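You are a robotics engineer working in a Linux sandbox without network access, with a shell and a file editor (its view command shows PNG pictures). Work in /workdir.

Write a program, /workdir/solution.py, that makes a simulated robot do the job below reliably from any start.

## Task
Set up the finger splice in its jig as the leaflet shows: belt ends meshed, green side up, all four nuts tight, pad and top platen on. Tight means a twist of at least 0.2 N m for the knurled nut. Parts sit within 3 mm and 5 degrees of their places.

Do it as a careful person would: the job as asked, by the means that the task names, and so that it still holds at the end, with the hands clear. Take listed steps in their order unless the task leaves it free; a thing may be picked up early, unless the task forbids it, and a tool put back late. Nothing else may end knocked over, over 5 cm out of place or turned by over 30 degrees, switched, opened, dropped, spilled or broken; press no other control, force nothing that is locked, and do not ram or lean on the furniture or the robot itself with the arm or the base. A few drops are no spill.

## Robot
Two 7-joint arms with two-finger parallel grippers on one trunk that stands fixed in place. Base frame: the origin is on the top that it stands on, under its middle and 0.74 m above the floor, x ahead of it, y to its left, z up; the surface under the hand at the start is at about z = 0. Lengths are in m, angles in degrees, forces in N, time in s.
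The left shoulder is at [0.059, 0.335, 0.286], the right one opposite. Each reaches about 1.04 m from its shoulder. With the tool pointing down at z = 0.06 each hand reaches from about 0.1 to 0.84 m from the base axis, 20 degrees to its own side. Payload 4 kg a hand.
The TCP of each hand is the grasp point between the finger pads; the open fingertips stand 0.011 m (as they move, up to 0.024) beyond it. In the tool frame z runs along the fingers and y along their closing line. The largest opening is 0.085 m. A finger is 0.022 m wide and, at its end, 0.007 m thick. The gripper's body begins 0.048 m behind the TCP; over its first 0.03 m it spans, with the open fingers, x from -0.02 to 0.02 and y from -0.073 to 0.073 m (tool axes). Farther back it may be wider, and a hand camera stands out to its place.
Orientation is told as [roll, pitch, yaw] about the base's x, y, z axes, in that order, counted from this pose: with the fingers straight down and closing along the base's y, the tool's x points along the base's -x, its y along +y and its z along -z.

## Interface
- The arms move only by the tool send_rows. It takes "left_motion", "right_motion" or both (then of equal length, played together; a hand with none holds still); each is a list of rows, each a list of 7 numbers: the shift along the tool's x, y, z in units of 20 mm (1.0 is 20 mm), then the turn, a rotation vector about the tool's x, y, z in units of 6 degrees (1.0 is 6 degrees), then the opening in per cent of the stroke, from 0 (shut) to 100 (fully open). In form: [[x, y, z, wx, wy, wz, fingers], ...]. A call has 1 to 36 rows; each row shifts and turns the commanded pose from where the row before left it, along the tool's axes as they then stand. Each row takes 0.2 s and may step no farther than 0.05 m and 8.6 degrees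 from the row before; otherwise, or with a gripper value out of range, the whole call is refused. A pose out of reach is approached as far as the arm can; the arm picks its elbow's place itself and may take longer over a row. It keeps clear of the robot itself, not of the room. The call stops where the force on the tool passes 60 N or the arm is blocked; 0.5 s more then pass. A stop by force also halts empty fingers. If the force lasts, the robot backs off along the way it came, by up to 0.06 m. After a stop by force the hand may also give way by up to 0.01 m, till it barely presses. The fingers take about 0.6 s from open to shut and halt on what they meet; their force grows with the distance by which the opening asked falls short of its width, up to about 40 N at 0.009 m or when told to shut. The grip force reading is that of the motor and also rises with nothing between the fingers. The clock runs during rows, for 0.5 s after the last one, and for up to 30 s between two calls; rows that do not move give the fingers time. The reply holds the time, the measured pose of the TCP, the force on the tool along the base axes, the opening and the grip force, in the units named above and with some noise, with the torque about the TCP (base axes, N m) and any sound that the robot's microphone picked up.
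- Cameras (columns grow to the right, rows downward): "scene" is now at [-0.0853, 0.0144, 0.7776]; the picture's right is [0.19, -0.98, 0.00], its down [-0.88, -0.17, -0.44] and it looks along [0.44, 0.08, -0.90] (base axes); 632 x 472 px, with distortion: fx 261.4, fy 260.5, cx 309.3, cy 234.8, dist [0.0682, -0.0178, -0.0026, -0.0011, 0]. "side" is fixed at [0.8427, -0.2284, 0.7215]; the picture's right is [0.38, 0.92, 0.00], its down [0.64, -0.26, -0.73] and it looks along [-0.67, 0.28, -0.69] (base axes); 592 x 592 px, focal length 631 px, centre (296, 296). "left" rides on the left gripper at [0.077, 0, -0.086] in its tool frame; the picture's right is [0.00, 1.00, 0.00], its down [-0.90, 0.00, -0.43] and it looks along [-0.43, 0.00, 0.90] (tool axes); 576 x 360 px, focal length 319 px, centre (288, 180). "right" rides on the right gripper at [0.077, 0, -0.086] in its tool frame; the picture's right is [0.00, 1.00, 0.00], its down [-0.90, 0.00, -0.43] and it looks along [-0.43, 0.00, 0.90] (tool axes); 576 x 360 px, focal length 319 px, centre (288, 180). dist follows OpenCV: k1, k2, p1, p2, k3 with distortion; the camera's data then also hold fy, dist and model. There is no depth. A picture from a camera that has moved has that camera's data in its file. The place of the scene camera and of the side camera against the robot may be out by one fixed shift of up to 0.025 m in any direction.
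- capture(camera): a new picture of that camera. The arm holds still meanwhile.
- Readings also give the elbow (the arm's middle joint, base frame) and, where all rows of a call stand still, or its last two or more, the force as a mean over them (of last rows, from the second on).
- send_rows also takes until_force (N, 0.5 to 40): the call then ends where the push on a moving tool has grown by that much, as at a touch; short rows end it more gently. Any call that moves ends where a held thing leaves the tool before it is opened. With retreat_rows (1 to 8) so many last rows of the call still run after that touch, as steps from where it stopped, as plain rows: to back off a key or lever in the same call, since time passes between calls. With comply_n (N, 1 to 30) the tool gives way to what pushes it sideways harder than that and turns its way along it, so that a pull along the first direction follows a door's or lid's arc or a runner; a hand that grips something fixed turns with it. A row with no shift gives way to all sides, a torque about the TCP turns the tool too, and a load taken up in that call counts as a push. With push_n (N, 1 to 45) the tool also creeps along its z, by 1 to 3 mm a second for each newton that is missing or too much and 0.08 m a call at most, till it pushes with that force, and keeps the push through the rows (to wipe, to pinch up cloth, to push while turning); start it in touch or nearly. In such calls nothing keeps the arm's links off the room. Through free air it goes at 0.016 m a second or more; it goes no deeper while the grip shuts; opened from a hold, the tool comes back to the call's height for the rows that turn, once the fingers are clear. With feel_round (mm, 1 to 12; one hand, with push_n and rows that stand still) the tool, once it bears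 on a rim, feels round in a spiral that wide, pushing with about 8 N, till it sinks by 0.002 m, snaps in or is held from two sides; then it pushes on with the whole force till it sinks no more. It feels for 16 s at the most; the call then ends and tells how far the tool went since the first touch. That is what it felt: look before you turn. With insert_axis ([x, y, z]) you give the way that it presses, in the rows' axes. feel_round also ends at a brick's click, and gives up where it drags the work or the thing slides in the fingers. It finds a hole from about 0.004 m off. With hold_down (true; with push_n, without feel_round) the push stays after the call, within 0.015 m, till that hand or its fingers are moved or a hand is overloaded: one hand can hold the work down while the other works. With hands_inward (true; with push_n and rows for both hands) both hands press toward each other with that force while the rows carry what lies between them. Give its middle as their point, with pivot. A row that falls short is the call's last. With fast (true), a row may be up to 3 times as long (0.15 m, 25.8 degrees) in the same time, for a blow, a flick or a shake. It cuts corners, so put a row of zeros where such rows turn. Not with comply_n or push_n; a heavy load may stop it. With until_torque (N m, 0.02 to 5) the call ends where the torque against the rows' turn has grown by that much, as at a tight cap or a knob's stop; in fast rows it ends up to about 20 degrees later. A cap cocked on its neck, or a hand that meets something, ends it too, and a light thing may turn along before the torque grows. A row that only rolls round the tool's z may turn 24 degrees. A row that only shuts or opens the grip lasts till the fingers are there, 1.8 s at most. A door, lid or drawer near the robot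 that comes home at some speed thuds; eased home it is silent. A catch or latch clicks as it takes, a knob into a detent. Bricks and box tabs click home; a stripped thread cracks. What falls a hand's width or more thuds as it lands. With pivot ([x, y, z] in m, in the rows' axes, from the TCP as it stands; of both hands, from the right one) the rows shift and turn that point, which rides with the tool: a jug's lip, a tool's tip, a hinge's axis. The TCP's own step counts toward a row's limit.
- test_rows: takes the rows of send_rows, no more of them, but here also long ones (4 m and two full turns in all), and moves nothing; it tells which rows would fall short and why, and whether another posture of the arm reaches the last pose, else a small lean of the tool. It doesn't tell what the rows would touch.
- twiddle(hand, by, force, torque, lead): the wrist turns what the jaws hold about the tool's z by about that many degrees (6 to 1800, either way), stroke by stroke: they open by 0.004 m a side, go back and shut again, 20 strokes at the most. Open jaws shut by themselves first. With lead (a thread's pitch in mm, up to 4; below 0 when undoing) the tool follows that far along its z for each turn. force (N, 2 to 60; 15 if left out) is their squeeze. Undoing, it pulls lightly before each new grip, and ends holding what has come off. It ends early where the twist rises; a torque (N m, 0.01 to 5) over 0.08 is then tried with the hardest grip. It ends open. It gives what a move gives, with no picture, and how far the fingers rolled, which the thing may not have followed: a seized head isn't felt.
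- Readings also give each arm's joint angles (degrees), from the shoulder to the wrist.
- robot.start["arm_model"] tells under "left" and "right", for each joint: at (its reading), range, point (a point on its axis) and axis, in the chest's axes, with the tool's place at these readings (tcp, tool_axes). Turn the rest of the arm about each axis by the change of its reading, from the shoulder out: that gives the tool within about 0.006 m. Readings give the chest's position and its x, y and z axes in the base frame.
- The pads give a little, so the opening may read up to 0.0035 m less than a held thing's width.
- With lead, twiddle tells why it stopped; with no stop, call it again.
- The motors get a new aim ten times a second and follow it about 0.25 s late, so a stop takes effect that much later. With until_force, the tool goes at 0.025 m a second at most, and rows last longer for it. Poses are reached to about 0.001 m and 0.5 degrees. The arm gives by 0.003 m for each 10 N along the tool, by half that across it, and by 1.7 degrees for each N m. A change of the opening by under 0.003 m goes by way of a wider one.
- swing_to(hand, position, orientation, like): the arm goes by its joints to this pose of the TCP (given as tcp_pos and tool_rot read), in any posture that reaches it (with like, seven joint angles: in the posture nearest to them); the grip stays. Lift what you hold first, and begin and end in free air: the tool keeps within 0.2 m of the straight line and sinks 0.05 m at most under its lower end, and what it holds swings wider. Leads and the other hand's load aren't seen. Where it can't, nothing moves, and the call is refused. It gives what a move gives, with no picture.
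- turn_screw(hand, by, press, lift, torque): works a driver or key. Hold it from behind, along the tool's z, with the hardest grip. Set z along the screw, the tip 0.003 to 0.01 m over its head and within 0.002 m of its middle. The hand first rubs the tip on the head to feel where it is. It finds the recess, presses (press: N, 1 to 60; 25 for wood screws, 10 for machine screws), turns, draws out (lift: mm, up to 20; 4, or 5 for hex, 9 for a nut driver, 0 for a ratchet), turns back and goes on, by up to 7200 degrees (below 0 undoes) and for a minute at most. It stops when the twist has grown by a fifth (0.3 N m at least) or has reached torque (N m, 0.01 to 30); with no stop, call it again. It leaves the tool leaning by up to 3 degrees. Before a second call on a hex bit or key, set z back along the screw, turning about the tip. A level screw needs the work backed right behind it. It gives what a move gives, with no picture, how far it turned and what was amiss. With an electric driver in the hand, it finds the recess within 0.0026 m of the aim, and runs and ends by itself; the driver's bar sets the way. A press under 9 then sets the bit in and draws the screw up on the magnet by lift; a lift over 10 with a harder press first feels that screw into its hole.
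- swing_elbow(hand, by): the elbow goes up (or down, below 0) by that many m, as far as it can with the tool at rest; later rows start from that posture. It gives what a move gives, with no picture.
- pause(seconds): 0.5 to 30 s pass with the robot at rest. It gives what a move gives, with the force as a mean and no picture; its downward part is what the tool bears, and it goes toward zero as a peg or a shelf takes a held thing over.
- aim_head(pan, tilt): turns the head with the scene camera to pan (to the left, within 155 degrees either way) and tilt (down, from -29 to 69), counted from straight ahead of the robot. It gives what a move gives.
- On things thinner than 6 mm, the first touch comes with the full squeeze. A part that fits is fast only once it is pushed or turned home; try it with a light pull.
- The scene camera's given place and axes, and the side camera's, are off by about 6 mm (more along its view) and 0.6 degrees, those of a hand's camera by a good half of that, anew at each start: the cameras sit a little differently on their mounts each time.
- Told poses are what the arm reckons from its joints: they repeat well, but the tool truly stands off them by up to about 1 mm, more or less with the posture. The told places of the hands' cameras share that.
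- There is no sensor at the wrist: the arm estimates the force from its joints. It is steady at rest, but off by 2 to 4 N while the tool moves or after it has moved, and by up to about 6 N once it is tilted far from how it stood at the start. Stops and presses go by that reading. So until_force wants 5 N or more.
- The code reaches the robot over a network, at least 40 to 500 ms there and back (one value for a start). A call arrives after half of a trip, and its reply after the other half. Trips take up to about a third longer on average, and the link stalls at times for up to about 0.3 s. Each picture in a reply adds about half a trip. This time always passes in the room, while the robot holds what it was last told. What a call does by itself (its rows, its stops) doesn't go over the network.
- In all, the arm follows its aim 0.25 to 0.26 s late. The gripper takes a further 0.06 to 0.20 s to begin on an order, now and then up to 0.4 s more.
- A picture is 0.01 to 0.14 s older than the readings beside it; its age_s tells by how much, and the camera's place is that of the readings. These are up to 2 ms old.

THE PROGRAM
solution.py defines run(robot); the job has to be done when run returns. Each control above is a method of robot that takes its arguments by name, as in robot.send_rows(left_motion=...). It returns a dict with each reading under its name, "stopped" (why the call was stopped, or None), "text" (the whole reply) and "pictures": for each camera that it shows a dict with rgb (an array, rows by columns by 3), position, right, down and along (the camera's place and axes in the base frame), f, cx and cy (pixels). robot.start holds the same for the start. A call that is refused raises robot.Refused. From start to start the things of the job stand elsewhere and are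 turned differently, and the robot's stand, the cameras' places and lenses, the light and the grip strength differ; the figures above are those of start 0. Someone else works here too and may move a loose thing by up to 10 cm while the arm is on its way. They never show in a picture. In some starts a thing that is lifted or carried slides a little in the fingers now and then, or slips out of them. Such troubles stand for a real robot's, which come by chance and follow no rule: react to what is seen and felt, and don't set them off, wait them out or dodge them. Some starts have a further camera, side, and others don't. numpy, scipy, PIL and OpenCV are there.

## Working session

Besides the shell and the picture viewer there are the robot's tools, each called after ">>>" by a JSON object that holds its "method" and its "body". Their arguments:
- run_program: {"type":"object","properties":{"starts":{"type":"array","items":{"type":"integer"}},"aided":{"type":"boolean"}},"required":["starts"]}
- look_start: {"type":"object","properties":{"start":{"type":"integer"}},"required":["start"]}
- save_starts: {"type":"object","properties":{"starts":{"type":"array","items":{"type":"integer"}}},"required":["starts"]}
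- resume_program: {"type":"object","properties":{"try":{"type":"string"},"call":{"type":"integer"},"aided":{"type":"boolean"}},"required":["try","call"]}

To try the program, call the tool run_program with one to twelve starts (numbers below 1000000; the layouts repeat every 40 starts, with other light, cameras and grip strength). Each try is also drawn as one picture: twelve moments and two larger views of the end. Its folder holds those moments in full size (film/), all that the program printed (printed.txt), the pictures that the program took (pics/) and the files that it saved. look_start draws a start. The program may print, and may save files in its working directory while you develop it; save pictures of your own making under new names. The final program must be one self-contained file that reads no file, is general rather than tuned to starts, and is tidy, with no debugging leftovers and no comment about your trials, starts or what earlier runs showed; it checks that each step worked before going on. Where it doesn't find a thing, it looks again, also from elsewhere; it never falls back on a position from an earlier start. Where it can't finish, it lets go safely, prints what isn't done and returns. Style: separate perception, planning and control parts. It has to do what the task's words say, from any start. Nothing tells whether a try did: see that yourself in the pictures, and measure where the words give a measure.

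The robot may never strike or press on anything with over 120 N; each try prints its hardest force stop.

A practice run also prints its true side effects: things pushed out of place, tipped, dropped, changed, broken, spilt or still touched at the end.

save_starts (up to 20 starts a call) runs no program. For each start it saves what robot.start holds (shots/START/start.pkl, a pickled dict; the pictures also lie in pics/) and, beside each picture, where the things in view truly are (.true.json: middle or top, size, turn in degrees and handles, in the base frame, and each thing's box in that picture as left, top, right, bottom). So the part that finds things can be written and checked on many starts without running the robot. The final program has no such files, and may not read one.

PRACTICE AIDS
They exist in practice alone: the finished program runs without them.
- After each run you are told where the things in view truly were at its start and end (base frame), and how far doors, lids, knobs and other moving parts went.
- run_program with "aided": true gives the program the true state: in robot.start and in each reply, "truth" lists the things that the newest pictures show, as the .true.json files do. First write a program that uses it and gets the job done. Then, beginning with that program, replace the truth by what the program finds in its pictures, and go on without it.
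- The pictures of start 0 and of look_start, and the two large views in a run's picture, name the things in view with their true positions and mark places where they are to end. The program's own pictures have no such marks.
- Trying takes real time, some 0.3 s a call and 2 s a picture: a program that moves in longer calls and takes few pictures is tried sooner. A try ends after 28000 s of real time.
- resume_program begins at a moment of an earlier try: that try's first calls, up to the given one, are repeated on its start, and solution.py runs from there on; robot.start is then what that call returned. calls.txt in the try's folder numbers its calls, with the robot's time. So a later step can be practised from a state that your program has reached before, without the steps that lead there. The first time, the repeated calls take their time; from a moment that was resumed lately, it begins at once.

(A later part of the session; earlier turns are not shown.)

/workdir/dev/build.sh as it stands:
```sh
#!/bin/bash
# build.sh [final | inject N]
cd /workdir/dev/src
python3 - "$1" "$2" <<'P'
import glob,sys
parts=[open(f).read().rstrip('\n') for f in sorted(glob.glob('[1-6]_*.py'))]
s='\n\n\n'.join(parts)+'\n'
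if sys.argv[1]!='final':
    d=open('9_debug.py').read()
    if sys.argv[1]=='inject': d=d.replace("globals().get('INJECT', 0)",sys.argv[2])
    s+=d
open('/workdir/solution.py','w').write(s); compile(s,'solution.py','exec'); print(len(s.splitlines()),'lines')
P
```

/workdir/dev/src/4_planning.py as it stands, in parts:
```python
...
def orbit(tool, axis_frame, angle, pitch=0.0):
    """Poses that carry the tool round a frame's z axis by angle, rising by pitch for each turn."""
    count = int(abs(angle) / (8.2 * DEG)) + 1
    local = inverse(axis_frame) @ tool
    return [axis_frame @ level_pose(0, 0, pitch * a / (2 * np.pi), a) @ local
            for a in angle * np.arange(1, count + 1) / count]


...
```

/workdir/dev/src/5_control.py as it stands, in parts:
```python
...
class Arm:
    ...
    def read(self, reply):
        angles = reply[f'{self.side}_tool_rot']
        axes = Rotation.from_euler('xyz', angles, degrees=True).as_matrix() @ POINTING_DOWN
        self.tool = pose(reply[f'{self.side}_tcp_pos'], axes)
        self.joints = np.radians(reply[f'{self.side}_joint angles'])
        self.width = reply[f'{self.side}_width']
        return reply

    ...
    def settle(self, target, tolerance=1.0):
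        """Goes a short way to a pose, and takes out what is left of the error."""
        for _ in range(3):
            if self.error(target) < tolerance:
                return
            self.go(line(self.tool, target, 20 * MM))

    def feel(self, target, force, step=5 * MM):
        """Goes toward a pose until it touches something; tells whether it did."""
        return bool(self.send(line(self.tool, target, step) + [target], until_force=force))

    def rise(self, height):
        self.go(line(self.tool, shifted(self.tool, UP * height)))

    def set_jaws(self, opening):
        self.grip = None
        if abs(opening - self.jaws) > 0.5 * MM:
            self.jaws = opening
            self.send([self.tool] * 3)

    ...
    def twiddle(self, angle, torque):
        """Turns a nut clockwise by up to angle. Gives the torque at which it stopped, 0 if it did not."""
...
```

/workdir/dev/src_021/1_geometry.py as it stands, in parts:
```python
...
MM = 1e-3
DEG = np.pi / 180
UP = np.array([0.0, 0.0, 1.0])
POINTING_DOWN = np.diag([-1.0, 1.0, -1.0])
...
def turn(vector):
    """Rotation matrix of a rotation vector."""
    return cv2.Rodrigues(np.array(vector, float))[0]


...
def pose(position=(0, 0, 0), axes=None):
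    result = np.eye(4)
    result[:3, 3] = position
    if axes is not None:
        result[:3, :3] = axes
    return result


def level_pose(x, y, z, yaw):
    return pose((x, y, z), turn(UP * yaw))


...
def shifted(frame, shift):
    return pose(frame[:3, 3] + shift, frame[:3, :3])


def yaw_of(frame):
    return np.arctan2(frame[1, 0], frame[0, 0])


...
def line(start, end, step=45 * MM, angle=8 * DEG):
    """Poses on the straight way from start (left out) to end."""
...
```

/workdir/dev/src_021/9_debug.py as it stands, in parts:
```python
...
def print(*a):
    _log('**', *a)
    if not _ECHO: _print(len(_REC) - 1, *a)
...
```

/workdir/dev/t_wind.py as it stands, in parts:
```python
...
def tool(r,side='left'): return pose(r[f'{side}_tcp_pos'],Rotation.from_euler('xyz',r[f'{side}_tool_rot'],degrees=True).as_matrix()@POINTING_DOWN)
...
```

>>> {"method": "resume_program", "body": {"try": "022_start36", "call": 258, "aided": true}}

```text
start 36: the program ran to its end; ended at 957 s after 195 calls; force stops 0; side effects: none; picture: runs/029_start36/film.png
truly, at the start (base frame, m): lower platen middle [0.154, 0.023, 0.005], turned -85.0 degrees; fingered belt end middle [0.268, 0.42, 0.017], turned -90.0 degrees; fingered belt end middle [0.342, 0.42, 0.017], turned -90.0 degrees; clamp bar middle [0.195, 0.561, 0.005], turned 124.0 degrees; clamp bar middle [0.206, -0.136, 0.005], turned -34.0 degrees; silicone pad middle [0.39, -0.18, 0.015], turned -90.0 degrees; top platen middle [0.185, -0.335, 0.019], turned 68.0 degrees; knurled nut middle [0.195, 0.22, 0.008], turned 153.0 degrees; knurled nut middle [0.205, 0.428, 0.008], turned -19.0 degrees; knurled nut middle [0.445, -0.248, 0.008], turned -83.0 degrees; knurled nut middle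 [0.128, -0.207, 0.008], turned -121.0 degrees; leaflet middle [0.566, 0.106, 0.133], turned -82.0 degrees
truly, at the end (base frame, m): lower platen middle [0.32, 0.13, 0.015], turned -90.0 degrees; fingered belt end middle [0.32, 0.07, 0.023], turned 90.0 degrees; fingered belt end middle [0.32, 0.191, 0.023], turned -90.0 degrees; clamp bar middle [0.321, 0.051, 0.03], turned 90.0 degrees; clamp bar middle [0.321, 0.208, 0.03], turned 90.0 degrees; silicone pad middle [0.39, -0.18, 0.015], turned -90.0 degrees; top platen middle [0.185, -0.335, 0.019], turned 68.0 degrees; knurled nut middle [0.355, 0.208, 0.043], turned -79.0 degrees; knurled nut middle [0.205, 0.428, 0.008], turned -19.0 degrees; knurled nut middle [0.285, 0.208, 0.043], turned -158.0 degrees; knurled nut middle [0.128, -0.207, 0.008], turned -121.0 degrees; leaflet middle [0.566, 0.106, 0.133], turned -82.0 degrees
-17.0
['fingers rolled: 399.0', 'strokes: 5', 'stopped: the twist at the wrist rose to the torque asked for'] -57.0
100 4 27.8 {} grip 7.7 6.4 w 0.0252 rolled 99.9  NUT -57.0 j7 -79.3
-35.0 4 0 {} grip 42.5 42.8 w 0.0252 rolled -35.1  NUT -23.0 j7 -23.4
108 3 28.7 {} grip 3.7 5.0 w 0.0255 rolled 108.0  NUT -49.0 j7 -90.0
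-27.0 4 0 {} grip 42.9 43.0 w 0.0252 rolled -26.7  NUT -23.0 j7 -15.7
108 3 27.5 {} grip 8.1 7.0 w 0.0255 rolled 107.9  NUT -55.0 j7 -80.9
-33.0 4 0 {} grip 43.3 42.7 w 0.0255 rolled -33.2  NUT -22.0 j7 -8.6
108 3 26.4 {} grip 13.1 14.6 w 0.0252 rolled 107.9  NUT -65.0 j7 -82.3
-43.0 4 0 {} grip 43.3 42.7 w 0.0252 rolled -43.4  NUT -22.0 j7 3.3
108 3 24.6 {} grip 24.2 23.6 w 0.0252 rolled 107.9  NUT -70.0 j7 -83.9
-48.0 4 0 {} grip 43.1 42.6 w 0.0252 rolled -48.0  NUT -22.0 j7 8.2
108 3 22.2 {} grip 33.2 32.5 w 0.0252 rolled 107.2  NUT -76.0 j7 -95.3
-54.0 4 0 {} grip 42.7 43.2 w 0.0252 rolled -54.2  NUT -36.0 j7 15.5
108 3 0.0 {} grip 42.4 42.5 w 0.0255 rolled 108.0  NUT -82.0 j7 -89.4
-60.0 4 0 {} grip 43.2 43.2 w 0.0252 rolled -60.1  NUT -32.0 j7 21.5
90 2.5 0 {'until_torque': 0.1} grip 42.4 42.7 w 0.0252 rolled 12.7 stop NUT -44.0 j7 9.2
-22.0 4 0 {} grip 43.4 42.8 w 0.0252 rolled -22.1  NUT -22.0 j7 -12.0
90 2.5 0 {'until_torque': 0.15} grip 43.1 43.5 w 0.0255 rolled 16.3 stop NUT -39.0 j7 1.8
-17.0 4 0 {} grip 42.5 42.3 w 0.0255 rolled -16.7  NUT -22.0 j7 -14.5
90 2.5 0 {'until_torque': 0.2} grip 43.0 42.8 w 0.0252 rolled 45.8 stop NUT -66.0 j7 -31.2
-44.0 4 0 {} grip 42.8 43.0 w 0.0252 rolled -44.0  NUT -22.0 j7 9.7
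90 2.5 0 {'until_torque': 0.25} grip 42.5 43.0 w 0.0252 rolled 33.2 stop NUT -55.0 j7 -21.2
-33.0 4 0 {} grip 43.3 42.6 w 0.0252 rolled -33.0  NUT -22.0 j7 -4.6
90 2.5 0 {'until_torque': 0.3} grip 42.7 43.3 w 0.0252 rolled 87.7 stop NUT -79.0 j7 -60.9
-57.0 4 0 {} grip 42.6 42.5 w 0.0252 rolled -57.2  NUT -24.0 j7 8.1
90 2.5 0 {'until_torque': 0.35} grip 43.0 42.6 w 0.0252 rolled 55.0 stop NUT -76.0 j7 -43.2
-54.0 4 0 {} grip 43.3 43.3 w 0.0252 rolled -54.1  NUT -23.0 j7 7.4
90 2.5 0 {'until_torque': 0.2} grip 42.9 43.0 w 0.0252 rolled 46.5 stop NUT -69.0 j7 -36.3
-47.0 4 0 {} grip 42.8 43.3 w 0.0252 rolled -47.2  NUT -22.0 j7 8.1
90 2.5 0 {'until_torque': 0.3} grip 42.7 42.8 w 0.0252 rolled 77.4 stop NUT -79.0 j7 -63.2
```

```bash
cd /workdir; cat > solution.py <<'E'
import numpy as np
OPEN=44
def send(robot, rows, **k):
    return robot.send_rows(right_motion=rows, **k)
def run(robot):
    for axis, step, n in ((2, -1.5, 8), (0, 1.0, 8), (0, -1.0, 8)):
        a = send(robot, [[0,0,0,0,0,0,0]]*5); out = []
        row = [0.]*7; row[axis] = step/20
        for i in range(n):
            b = send(robot, [row])
            d = np.subtract(b['right_tcp_pos'], a['right_tcp_pos'])*1000; f = np.subtract(b['right_wrist_force'], a['right_wrist_force'])
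            out.append(f'{np.linalg.norm(d):.1f}mm/{np.linalg.norm(f):.1f}N')
        c = send(robot, [[0,0,0,0,0,0,OPEN]]*4)
        print(axis, step, a['right_grip_force'], ' '.join(out), 'free', np.round(np.linalg.norm(np.subtract(c['right_tcp_pos'], a['right_tcp_pos']))*1000,1), np.round(np.subtract(c['right_wrist_force'], a['right_wrist_force']),1))
        send(robot, [[-v for v in row[:6]] + [OPEN]]*n)
    for x in (12, 15, 18, 21, 24, 28):
        a = send(robot, [[0,0,0,0,0,0,0]]*5)
        b = send(robot, [[0,0,-0.05,0,0,0,0]]*12, until_force=x)
        c = send(robot, [[0,0,0,0,0,0,OPEN]]*3)
        print('pull', x, b['stopped'], (b['right_tcp_pos'][2]-a['right_tcp_pos'][2])*1000, b['right_wrist_force'][2]-a['right_wrist_force'][2])
        send(robot, [[0,0,(c['right_tcp_pos'][2]-a['right_tcp_pos'][2])/0.02/3,0,0,0,OPEN]]*3)
E
```

```text
(no output)
```

>>> {"method": "resume_program", "body": {"try": "022_start11", "call": 231, "aided": true}}

```text
start 11: the program ran to its end; ended at 556 s after 57 calls; force stops 0; side effects: none; picture: runs/030_start11/film.png
truly, at the start (base frame, m): lower platen middle [0.496, -0.585, 0.005], turned -133.0 degrees; fingered belt end middle [0.268, 0.17, 0.017], turned -90.0 degrees; fingered belt end middle [0.342, 0.17, 0.017], turned -90.0 degrees; clamp bar middle [0.441, 0.236, 0.005], turned 129.0 degrees; clamp bar middle [0.314, -0.531, 0.005], turned -123.0 degrees; silicone pad middle [0.39, -0.43, 0.015], turned -90.0 degrees; top platen middle [0.135, -0.126, 0.019], turned -91.0 degrees; knurled nut middle [0.441, 0.093, 0.008], turned 2.0 degrees; knurled nut middle [0.207, 0.073, 0.008], turned 140.0 degrees; knurled nut middle [0.218, -0.5, 0.008], turned -142.0 degrees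; knurled nut middle [0.197, -0.326, 0.008], turned -32.0 degrees; leaflet middle [0.617, -0.222, 0.133], turned -79.0 degrees
truly, at the end (base frame, m): lower platen middle [0.32, -0.12, 0.015], turned -90.0 degrees; fingered belt end middle [0.32, -0.059, 0.023], turned -90.0 degrees; fingered belt end middle [0.32, -0.18, 0.023], turned 90.0 degrees; clamp bar middle [0.32, -0.198, 0.03], turned 90.0 degrees; clamp bar middle [0.32, -0.042, 0.03], turned -90.0 degrees; silicone pad middle [0.39, -0.43, 0.015], turned -90.0 degrees; top platen middle [0.135, -0.126, 0.019], turned -91.0 degrees; knurled nut middle [0.285, -0.042, 0.043], turned -136.0 degrees; knurled nut middle [0.355, -0.042, 0.044], turned -92.0 degrees; knurled nut middle [0.197, -0.326, 0.008], turned -32.0 degrees; leaflet middle [0.617, -0.222, 0.133], turned -79.0 degrees
2 -1.5 22.2 0.0mm/3.1N 0.0mm/9.0N 0.2mm/12.1N 2.7mm/12.4N 4.0mm/14.3N 5.2mm/14.0N 6.4mm/14.2N 8.1mm/14.0N free 8.1 [-0.3  0.  -1.1]
0 1.0 22.3 0.0mm/2.6N 0.1mm/4.4N 0.1mm/5.0N 0.1mm/7.4N 0.2mm/9.2N 0.3mm/11.6N 0.5mm/12.7N 2.7mm/11.4N free 2.7 [-0.1 -1.3 -0.8]
0 -1.0 21.8 0.1mm/2.3N 0.1mm/2.5N 0.1mm/3.4N 0.2mm/5.4N 0.2mm/6.9N 0.3mm/8.6N 0.4mm/10.4N 0.5mm/11.2N free 0.4 [-0.2  3.  -0.6]
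pull 12 stopped in row 5 (right hand): the force on the tool changed by as much as was asked; the commanded pose now lies on the row's line, as far along as the tool got 0.10000000000000286 -0.19999999999999998
pull 15 stopped in row 12 (right hand): the held thing left the tool; the commanded pose is now the measured one 16.699999999999992 -1.4
pull 18 None 6.800000000000001 -14.0
pull 21 stopped in row 11 (right hand): the held thing left the tool; the commanded pose is now the measured one 11.6 -1.4
pull 24 stopped in row 12 (right hand): the held thing left the tool; the commanded pose is now the measured one 11.200000000000001 -2.0
pull 28 stopped in row 12 (right hand): the held thing left the tool; the commanded pose is now the measured one 10.900000000000007 -0.10000000000000003
```

```bash
cd /workdir/runs; ls 028_start11/pics | head -8; ls 029_start36/pics | head -6; python3 - <<'E'
import cv2,glob,numpy as np
ims=[]
for run,idx in (('028_start11',(1,2,3)),('029_start36',(1,2,3))):
    fs=sorted(glob.glob(f'/workdir/runs/{run}/pics/*right.png'))
    for i in idx:
        im=cv2.imread(fs[i]); ims.append(cv2.resize(im[190:330,218:358],None,fx=3.2,fy=3.2,interpolation=cv2.INTER_CUBIC))
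cv2.imwrite('/tmp/a.png',np.vstack([np.hstack(ims[:3]),np.hstack(ims[3:])]))
E
```

```text
269_right.json
269_right.png
270_right.json
270_right.png
273_right.json
273_right.png
278_right.json
278_right.png
299_right.json
299_right.png
300_right.json
300_right.png
303_right.json
303_right.png
```

View /tmp/a.png

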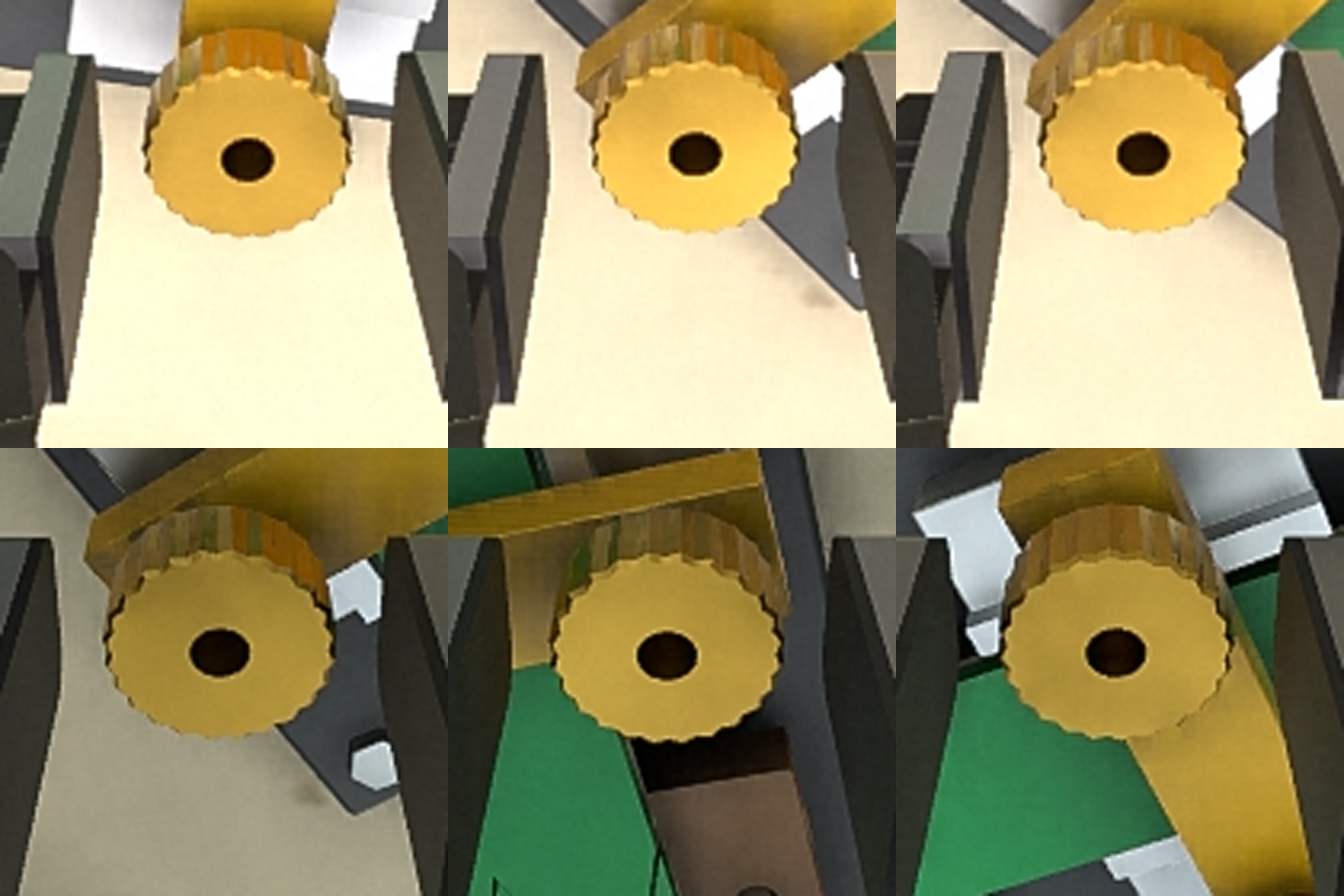

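```bash
cd /workdir; cat > solution.py <<'E'
import numpy as np
OPEN=44
def nuts(robot):
    r = robot.capture(camera='right')
    for t in r.get('truth', []):
        if 'nut' in t['name'] and abs(t['centre'][0]-0.355)<0.02 and abs(t['centre'][1]+0.042)<0.02:
            return t['yaw']
def send(robot, rows, **k):
    return robot.send_rows(right_motion=rows, **k)
def roll(robot, angle, step, jaws, **k):
    n = int(np.ceil(abs(angle)/step)); return send(robot, [[0,0,0,0,0,angle/n/6,jaws]]*n, **k)
def to_j7(robot, want, jaws=OPEN):
    for _ in range(2):
        r = send(robot, [[0,0,0,0,0,0,jaws]]*2); d = r['right_joint angles'][-1] - want
        if abs(d) > 15: roll(robot, d*1.1, 24, jaws)
def stroke(robot, angle, step, jaws=0, **k):
    a = send(robot, [[0,0,0,0,0,0,jaws]]*5)
    b = roll(robot, angle, step, jaws, **k)
    c = send(robot, [[0,0,0,0,0,0,OPEN]]*3)
    y = nuts(robot)
    print('grip', angle, step, b['right_grip_force'], 'NUT', y, 't', c['t'])
    return c
def goz(robot, z, jaws):
    r = send(robot, [[0,0,0,0,0,0,jaws]])
    return send(robot, [[0,0,(r['right_tcp_pos'][2]-z)/0.02,0,0,0,jaws]] + [[0,0,0,0,0,0,jaws]]*2)
def press(robot, w, force, angle, step):
    goz(robot, 0.080, OPEN); jaws = 100*w/85
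    to_j7(robot, -20, jaws)
    a = send(robot, [[0,0,0.1,0,0,0,jaws]]*4, until_force=6)
    b = send(robot, [[0,0,0,0,0,0,jaws]]*8, push_n=force)
    c = roll(robot, angle, step, jaws, push_n=force)
    d = send(robot, [[0,0,-0.5,0,0,0,jaws]]*2)
    goz(robot, 0.080, OPEN); goz(robot, 0.0645, OPEN)
    print('press', w, force, angle, step, [(r['right_tcp_pos'], r['right_wrist_force'][2], r['right_width'], r['right_tool_rot'][2], round(r['t'],1)) for r in (a,b,c)], c['stopped'], d['right_tcp_pos'][2], 'NUT', nuts(robot))
def run(robot):
    print(nuts(robot))
    r = robot.twiddle(hand='right', by=420, force=15, torque=0.08, lead=1.0); print([l for l in r['text'].split('\n') if not l.startswith(('left_','right_','chest','head','t:'))], nuts(robot))
    to_j7(robot, -20); stroke(robot, 60, 6); stroke(robot, 30, 6)
    press(robot, 20, 22, 45, 4)
    press(robot, 20, 33, 45, 4)
    press(robot, 20, 45, 45, 4)
    press(robot, 20, 45, 45, 4)
    press(robot, 16, 45, 45, 4)
    press(robot, 22, 45, 45, 4)
E
```

```text
(no output)
```

>>> {"method": "resume_program", "body": {"try": "022_start11", "call": 231, "aided": true}}

```text
start 11: the program crashed; ended at 652 s after 95 calls; force stops 0; side effects: fs nut1 is still touched; picture: runs/031_start11/film.png
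truly, at the start (base frame, m): lower platen middle [0.496, -0.585, 0.005], turned -133.0 degrees; fingered belt end middle [0.268, 0.17, 0.017], turned -90.0 degrees; fingered belt end middle [0.342, 0.17, 0.017], turned -90.0 degrees; clamp bar middle [0.441, 0.236, 0.005], turned 129.0 degrees; clamp bar middle [0.314, -0.531, 0.005], turned -123.0 degrees; silicone pad middle [0.39, -0.43, 0.015], turned -90.0 degrees; top platen middle [0.135, -0.126, 0.019], turned -91.0 degrees; knurled nut middle [0.441, 0.093, 0.008], turned 2.0 degrees; knurled nut middle [0.207, 0.073, 0.008], turned 140.0 degrees; knurled nut middle [0.218, -0.5, 0.008], turned -142.0 degrees; knurled nut middle [0.197, -0.326, 0.008], turned -32.0 degrees; leaflet middle [0.617, -0.222, 0.133], turned -79.0 degrees
truly, at the end (base frame, m): lower platen middle [0.32, -0.12, 0.015], turned -90.0 degrees; fingered belt end middle [0.32, -0.059, 0.023], turned -90.0 degrees; fingered belt end middle [0.32, -0.18, 0.023], turned 90.0 degrees; clamp bar middle [0.32, -0.198, 0.03], turned 90.0 degrees; clamp bar middle [0.32, -0.042, 0.03], turned -90.0 degrees; silicone pad middle [0.39, -0.43, 0.015], turned -90.0 degrees; top platen middle [0.135, -0.126, 0.019], turned -91.0 degrees; knurled nut middle [0.285, -0.042, 0.043], turned -136.0 degrees; knurled nut middle [0.355, -0.042, 0.043], turned -122.0 degrees; knurled nut middle [0.197, -0.326, 0.008], turned -32.0 degrees; leaflet middle [0.617, -0.222, 0.133], turned -79.0 degrees
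-93.0
['fingers rolled: 360.0', 'strokes: 5', 'stopped: the twist at the wrist rose to the torque asked for'] -99.0
grip 60 6 21.8 NUT -114.0 t 530.4
grip 30 6 21.6 NUT -115.0 t 535.6
press 20 22 45 4 [([0.3546, -0.0417, 0.0752], 0.6, 0.0197, -111.4, 544.4), ([0.3543, -0.0415, 0.0746], 20.9, 0.0208, -111.3, 546.6), ([0.3577, -0.0395, 0.0746], 21.0, 0.0213, -155.8, 549.7)] None 0.0835 NUT -115.0
press 20 33 45 4 [([0.3547, -0.0415, 0.075], 1.3, 0.0197, -106.8, 562.3), ([0.3543, -0.0414, 0.0742], 32.8, 0.0216, -106.7, 564.5), ([0.3607, -0.0399, 0.0738], 32.2, 0.0232, -151.6, 568.0)] None 0.0737 NUT -116.0
press 20 45 45 4 [([0.3593, -0.0394, 0.0754], 0.8, 0.0205, -96.0, 580.8), ([0.3559, -0.0389, 0.074], 43.3, 0.0235, -95.8, 583.5), ([0.3649, -0.0384, 0.0578], 44.4, 0.0281, -140.8, 586.6)] None 0.0586 NUT -119.0
press 20 45 45 4 [([0.3593, -0.0394, 0.0753], 0.7, 0.02, -93.9, 600.9), ([0.3558, -0.039, 0.0738], 44.4, 0.024, -93.6, 603.6), ([0.3653, -0.0375, 0.0574], 43.5, 0.0292, -138.4, 606.6)] None 0.0596 NUT -120.0
press 16 45 45 4 [([0.3643, -0.0385, 0.0757], 0.2, 0.0165, -93.0, 624.3), ([0.3572, -0.0377, 0.0713], 38.6, 0.0243, -92.1, 627.4), ([0.3628, -0.0355, 0.0606], 1.5, 0.0251, -99.9, 628.6)] stopped in row 4 (right hand): the held thing left the tool; the commanded pose is now the measured one 0.0804 NUT -121.0
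Traceback (most recent call last):
  File "solution.py", line 44, in run
    press(robot, 22, 45, 45, 4)
    ~~~~~^^^^^^^^^^^^^^^^^^^^^^
  File "solution.py", line 33, in press
    goz(robot, 0.080, OPEN); goz(robot, 0.0645, OPEN)
    ~~~^^^^^^^^^^^^^^^^^^^^
  File "solution.py", line 25, in goz
    return send(robot, [[0,0,(r['right_tcp_pos'][2]-z)/0.02,0,0,0,jaws]] + [[0,0,0,0,0,0,jaws]]*2)
  File "solution.py", line 9, in send
    return robot.send_rows(right_motion=rows, **k)
           ~~~~~~~~~~~~~~~^^^^^^^^^^^^^^^^^^^^^^^^
Refused: row 1 steps farther than a row can; nothing moved
```

```bash
cd /workdir/dev; ./build.sh final >/dev/null; python3 - <<'E'
s=open('/workdir/solution.py').read()
s+='''

def nuts(robot):
    r = robot.capture(camera='right')
    for t in r.get('truth', []):
        if 'nut' in t['name'] and abs(t['centre'][0]-0.355)<0.02 and abs(t['centre'][1]+0.042)<0.02:
            return t['yaw']
def run(robot):
    arm = Arm.__new__(Arm); arm.robot, arm.side, arm.grip = robot, 'right', None; arm.read(robot.start); arm.jaws = arm.width
    C = np.array([0.3548, -0.0418, 0]); OPEN = 0.038
    def at(z, yaw): return pose(C + z * UP, turn(UP * yaw * DEG) @ POINTING_DOWN)
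    def yaw(): return (yaw_of(arm.tool) + np.pi) / DEG
    def back(z):
        arm.go(orbit(arm.tool, pose(C), (-30 * DEG - arm.joints[6]) * 1.0)) if abs(-30 * DEG - arm.joints[6]) > 0.2 else None
        arm.settle(at(z, yaw()))
    def stroke(angle):
        arm.set_jaws(0); arm.send([arm.tool @ level_pose(0, 0, 0, a * DEG) for a in range(6, angle + 1, 6)]); arm.set_jaws(OPEN)
        print('grip', angle, 'NUT', nuts(robot))
    def press(w, force, angle, step):
        arm.rise(0.080 - arm.tool[2, 3]); arm.set_jaws(w * MM); back(0.080)
        arm.feel(shifted(arm.tool, -8 * MM * UP), 6, 2 * MM); p0 = arm.tool
        out = []
        for rows in ([[0, 0, 0, 0, 0, 0, 100 * w / 85]] * 8, [[0, 0, 0, 0, 0, step / 6, 100 * w / 85]] * (angle // step)):
            r = arm.read(robot.send_rows(right_motion=rows, push_n=force))
            out.append((((arm.tool - p0)[:3, 3] * 1000).round(1).tolist(), r['right_tool_rot'], r['right_wrist_force'], r['right_width'], r['stopped']))
        arm.read(robot.send_rows(right_motion=[[0, 0, -0.6, 0, 0, 0, 100 * w / 85]] * 2))
        z = arm.tool[2, 3]
        arm.settle(at(0.082, yaw())); arm.set_jaws(OPEN)
        print('press', w, force, angle, step, round(p0[2, 3], 4), out, round(z, 4), 'NUT', nuts(robot))
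    print(nuts(robot))
    r = arm.read(robot.twiddle(hand='right', by=420, force=15, torque=0.08, lead=1.0)); arm.jaws = arm.width; print(nuts(robot))
    back(0.0645); stroke(60)
    press(0, 30, 40, 4)
    press(0, 45, 40, 4)
    press(0, 45, 40, 4)
    press(8, 45, 40, 4)
    press(8, 45, 40, 4)
    press(12, 45, 40, 4)
    press(0, 45, 40, 2)
'''
open('/workdir/solution.py','w').write(s)
E
sed -n 1,177p src/1_geometry.py | grep -n "^def \|^class " ; grep -n "def orbit" -A10 src/*.py
```

```text
31:def turn(vector):
36:def turn_vector(matrix):
40:def pose(position=(0, 0, 0), axes=None):
48:def level_pose(x, y, z, yaw):
52:def small_pose(values):
57:def inverse(frame):
61:def apply(frame, points):
65:def shifted(frame, shift):
69:def yaw_of(frame):
73:def levelled(frame):
77:def slope_of(frame):
82:def gap(a, b):
87:def wrapped(angle):
91:def ramp(value, zero, one):
95:def line(start, end, step=45 * MM, angle=8 * DEG):
104:class Boxes:
src/4_planning.py:106:def orbit(tool, axis_frame, angle, pitch=0.0):
src/4_planning.py-107-    """Poses that carry the tool round a frame's z axis by angle, rising by pitch for each turn."""
src/4_planning.py-108-    count = int(abs(angle) / (8.2 * DEG)) + 1
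src/4_planning.py-109-    local = inverse(axis_frame) @ tool
src/4_planning.py-110-    return [axis_frame @ level_pose(0, 0, pitch * a / (2 * np.pi), a) @ local
src/4_planning.py-111-            for a in angle * np.arange(1, count + 1) / count]
src/4_planning.py-112-
src/4_planning.py-113-
src/4_planning.py-114-def above(frame):
src/4_planning.py-115-    """A part's pose, lifted to where it is carried."""
src/4_planning.py-116-    return shifted(frame, UP * (max(CARRY_HEIGHT - frame[2, 3], 35 * MM) + 50 * MM * np.sin(slope_of(frame))))
```

>>> {"method": "resume_program", "body": {"try": "022_start11", "call": 231, "aided": true}}

```text
start 11: the program ran to its end; ended at 648 s after 93 calls; force stops 0; side effects: none; picture: runs/032_start11/film.png
truly, at the start (base frame, m): lower platen middle [0.496, -0.585, 0.005], turned -133.0 degrees; fingered belt end middle [0.268, 0.17, 0.017], turned -90.0 degrees; fingered belt end middle [0.342, 0.17, 0.017], turned -90.0 degrees; clamp bar middle [0.441, 0.236, 0.005], turned 129.0 degrees; clamp bar middle [0.314, -0.531, 0.005], turned -123.0 degrees; silicone pad middle [0.39, -0.43, 0.015], turned -90.0 degrees; top platen middle [0.135, -0.126, 0.019], turned -91.0 degrees; knurled nut middle [0.441, 0.093, 0.008], turned 2.0 degrees; knurled nut middle [0.207, 0.073, 0.008], turned 140.0 degrees; knurled nut middle [0.218, -0.5, 0.008], turned -142.0 degrees; knurled nut middle [0.197, -0.326, 0.008], turned -32.0 degrees; leaflet middle [0.617, -0.222, 0.133], turned -79.0 degrees
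truly, at the end (base frame, m): lower platen middle [0.32, -0.12, 0.015], turned -90.0 degrees; fingered belt end middle [0.32, -0.059, 0.023], turned -90.0 degrees; fingered belt end middle [0.32, -0.18, 0.023], turned 90.0 degrees; clamp bar middle [0.32, -0.198, 0.03], turned 90.0 degrees; clamp bar middle [0.32, -0.042, 0.03], turned -90.0 degrees; silicone pad middle [0.39, -0.43, 0.015], turned -90.0 degrees; top platen middle [0.135, -0.126, 0.019], turned -91.0 degrees; knurled nut middle [0.285, -0.042, 0.043], turned -136.0 degrees; knurled nut middle [0.355, -0.042, 0.043], turned -120.0 degrees; knurled nut middle [0.197, -0.326, 0.008], turned -32.0 degrees; leaflet middle [0.617, -0.222, 0.133], turned -79.0 degrees
-93.0
-101.0
grip 60 NUT -115.0
press 0 30 40 4 0.0749 [([0.1, 0.0, -0.1], [0.0, 0.0, 176.7], [-3.8, -6.6, 30.4], 0.0, None), ([1.6, -1.2, 0.1], [-0.1, 0.0, 137.3], [-1.6, -8.4, 30.6], 0.0, None)] 0.0851 NUT -115.0
press 0 45 40 4 0.0748 [([-0.1, 0.0, 0.0], [-0.1, -0.1, 179.7], [-6.7, -10.6, 45.7], 0.0, None), ([2.7, 0.7, 0.0], [-0.3, -0.1, 140.3], [-3.7, -9.1, 44.2], 0.0, None)] 0.0775 NUT -115.0
press 0 45 40 4 0.075 [([-0.1, 0.0, 0.0], [0.0, -0.2, 179.7], [-7.4, -10.8, 43.9], 0.0, None), ([3.0, 1.4, -0.1], [0.0, -0.1, 140.1], [-4.0, -9.9, 47.0], 0.0, None)] 0.0768 NUT -117.0
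press 8 45 40 4 0.0754 [([0.4, 0.8, -0.1], [0.1, 0.0, 178.8], [-5.6, -9.6, 44.0], 0.0092, None), ([2.9, 1.6, -0.4], [0.1, -0.2, 162.8], [1.0, -1.4, 0.1], 0.0081, 'stopped in row 6 (right hand): the held thing left the tool; the commanded pose is now the measured one')] 0.0993 NUT -117.0
press 8 45 40 4 0.0751 [([0.1, 0.9, -0.3], [0.2, 0.0, -175.7], [-6.5, -7.8, 45.5], 0.0092, None), ([5.3, -0.8, 0.0], [-0.1, 0.0, 145.0], [0.3, -11.0, 47.2], 0.0097, None)] 0.0753 NUT -118.0
press 12 45 40 4 0.0753 [([-0.2, 1.2, -0.3], [0.4, -0.1, 179.5], [-6.4, -7.4, 44.7], 0.0135, None), ([5.9, -1.3, -0.1], [0.3, -0.1, 140.1], [1.5, -12.1, 46.1], 0.0132, None)] 0.0752 NUT -120.0
press 0 45 40 2 0.0747 [([0.1, 0.0, -0.1], [-0.1, 0.0, 178.1], [-6.8, -9.3, 45.8], 0.0, None), ([2.7, -0.3, 0.1], [-0.4, 0.0, 138.5], [-1.4, -9.3, 43.9], 0.0, None)] 0.0778 NUT -120.0
```

```bash
cd /workdir/dev; ./build.sh final >/dev/null; python3 - <<'E'
s=open('/workdir/solution.py').read()
s+='''

def nuts(robot):
    r = robot.capture(camera='right')
    for t in r.get('truth', []):
        if 'nut' in t['name'] and abs(t['centre'][0]-0.355)<0.02 and abs(t['centre'][1]+0.042)<0.02:
            return t['yaw']
def run(robot):
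    arm = Arm.__new__(Arm); arm.robot, arm.side, arm.grip = robot, 'right', None; arm.read(robot.start); arm.jaws = arm.width
    C = np.array([0.3548, -0.0418, 0]); OPEN = 0.034
    def at(z, yaw): return pose(C + z * UP, turn(UP * yaw * DEG) @ POINTING_DOWN)
    def yaw(): return (yaw_of(arm.tool) + np.pi) / DEG
    r = arm.read(robot.twiddle(hand='right', by=420, force=15, torque=0.08, lead=1.0)); arm.jaws = arm.width; print(nuts(robot))
    arm.go(orbit(arm.tool, pose(C), (-30 * DEG - arm.joints[6]))); y0 = yaw(); arm.settle(at(0.0645, y0))
    arm.set_jaws(0); arm.send([arm.tool @ level_pose(0, 0, 0, a * DEG) for a in range(6, 61, 6)]); arm.set_jaws(OPEN); print(nuts(robot))
    for jaws, x in ((OPEN, 0.1), (0, 0.26)):
        out = []
        for i in range(16):
            arm.jaws = OPEN
            arm.send([arm.tool] * 2 + line(arm.tool, at(0.0645, y0 + 10)) + line(at(0.0645, y0 + 10), at(0.0645, y0), angle=3 * DEG))
            p = 100 * jaws / 0.085
            a = robot.send_rows(right_motion=[[0, 0, 0, 0, 0, 0, p]] * 3)
            r = arm.read(robot.send_rows(right_motion=[[0, 0, 0, 0, 0, 2 / 6, p]] * 10, until_torque=x))
            out.append(f"{x:.2f}{'S' if r['stopped'] else '-'}({y0 - yaw():.0f},{r['right_moment'][2] - a['right_moment'][2]:.2f})")
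            x = max(0.02, x + (0.02 if r['stopped'] else -0.02))
        arm.set_jaws(OPEN)
        print(jaws, ' '.join(out), nuts(robot))
    print(robot.capture(camera='right')['pictures']['right']['right'])
'''
open('/workdir/solution.py','w').write(s)
E
```

```text
(no output)
```

>>> {"method": "resume_program", "body": {"try": "022_start11", "call": 231, "aided": true}}

```text
start 11: the program ran to its end; ended at 753 s after 109 calls; force stops 0; side effects: fs nut1 is still touched; picture: runs/033_start11/film.png
truly, at the start (base frame, m): lower platen middle [0.496, -0.585, 0.005], turned -133.0 degrees; fingered belt end middle [0.268, 0.17, 0.017], turned -90.0 degrees; fingered belt end middle [0.342, 0.17, 0.017], turned -90.0 degrees; clamp bar middle [0.441, 0.236, 0.005], turned 129.0 degrees; clamp bar middle [0.314, -0.531, 0.005], turned -123.0 degrees; silicone pad middle [0.39, -0.43, 0.015], turned -90.0 degrees; top platen middle [0.135, -0.126, 0.019], turned -91.0 degrees; knurled nut middle [0.441, 0.093, 0.008], turned 2.0 degrees; knurled nut middle [0.207, 0.073, 0.008], turned 140.0 degrees; knurled nut middle [0.218, -0.5, 0.008], turned -142.0 degrees; knurled nut middle [0.197, -0.326, 0.008], turned -32.0 degrees; leaflet middle [0.617, -0.222, 0.133], turned -79.0 degrees
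truly, at the end (base frame, m): lower platen middle [0.32, -0.12, 0.015], turned -90.0 degrees; fingered belt end middle [0.32, -0.059, 0.023], turned -90.0 degrees; fingered belt end middle [0.32, -0.18, 0.023], turned 90.0 degrees; clamp bar middle [0.32, -0.198, 0.03], turned 90.0 degrees; clamp bar middle [0.32, -0.042, 0.03], turned -90.0 degrees; silicone pad middle [0.39, -0.43, 0.015], turned -90.0 degrees; top platen middle [0.135, -0.126, 0.019], turned -91.0 degrees; knurled nut middle [0.285, -0.042, 0.043], turned -136.0 degrees; knurled nut middle [0.355, -0.042, 0.043], turned -121.0 degrees; knurled nut middle [0.197, -0.326, 0.008], turned -32.0 degrees; leaflet middle [0.617, -0.222, 0.133], turned -79.0 degrees
-100.0
-115.0
0.034 0.10S(20,0.12) 0.12-(20,-0.08) 0.10S(19,0.09) 0.12-(20,-0.08) 0.10-(20,-0.05) 0.08S(3,-0.01) 0.10-(20,-0.11) 0.08-(20,-0.01) 0.06S(9,0.07) 0.08S(3,0.04) 0.10S(7,0.03) 0.12-(20,0.00) 0.10-(20,0.06) 0.08-(20,-0.12) 0.06S(3,0.17) 0.08-(20,-0.17) -115.0
0 0.26S(9,0.00) 0.28-(20,0.02) 0.26S(10,0.02) 0.28S(9,0.13) 0.30-(20,0.13) 0.28S(15,0.09) 0.30S(11,-0.10) 0.32-(20,0.11) 0.30-(20,-0.05) 0.28-(20,-0.02) 0.26S(17,0.03) 0.28S(14,0.10) 0.30-(20,0.20) 0.28-(20,0.14) 0.26S(13,0.08) 0.28S(14,-0.06) -121.0
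[-0.0296 -0.9996  0.0016]
```

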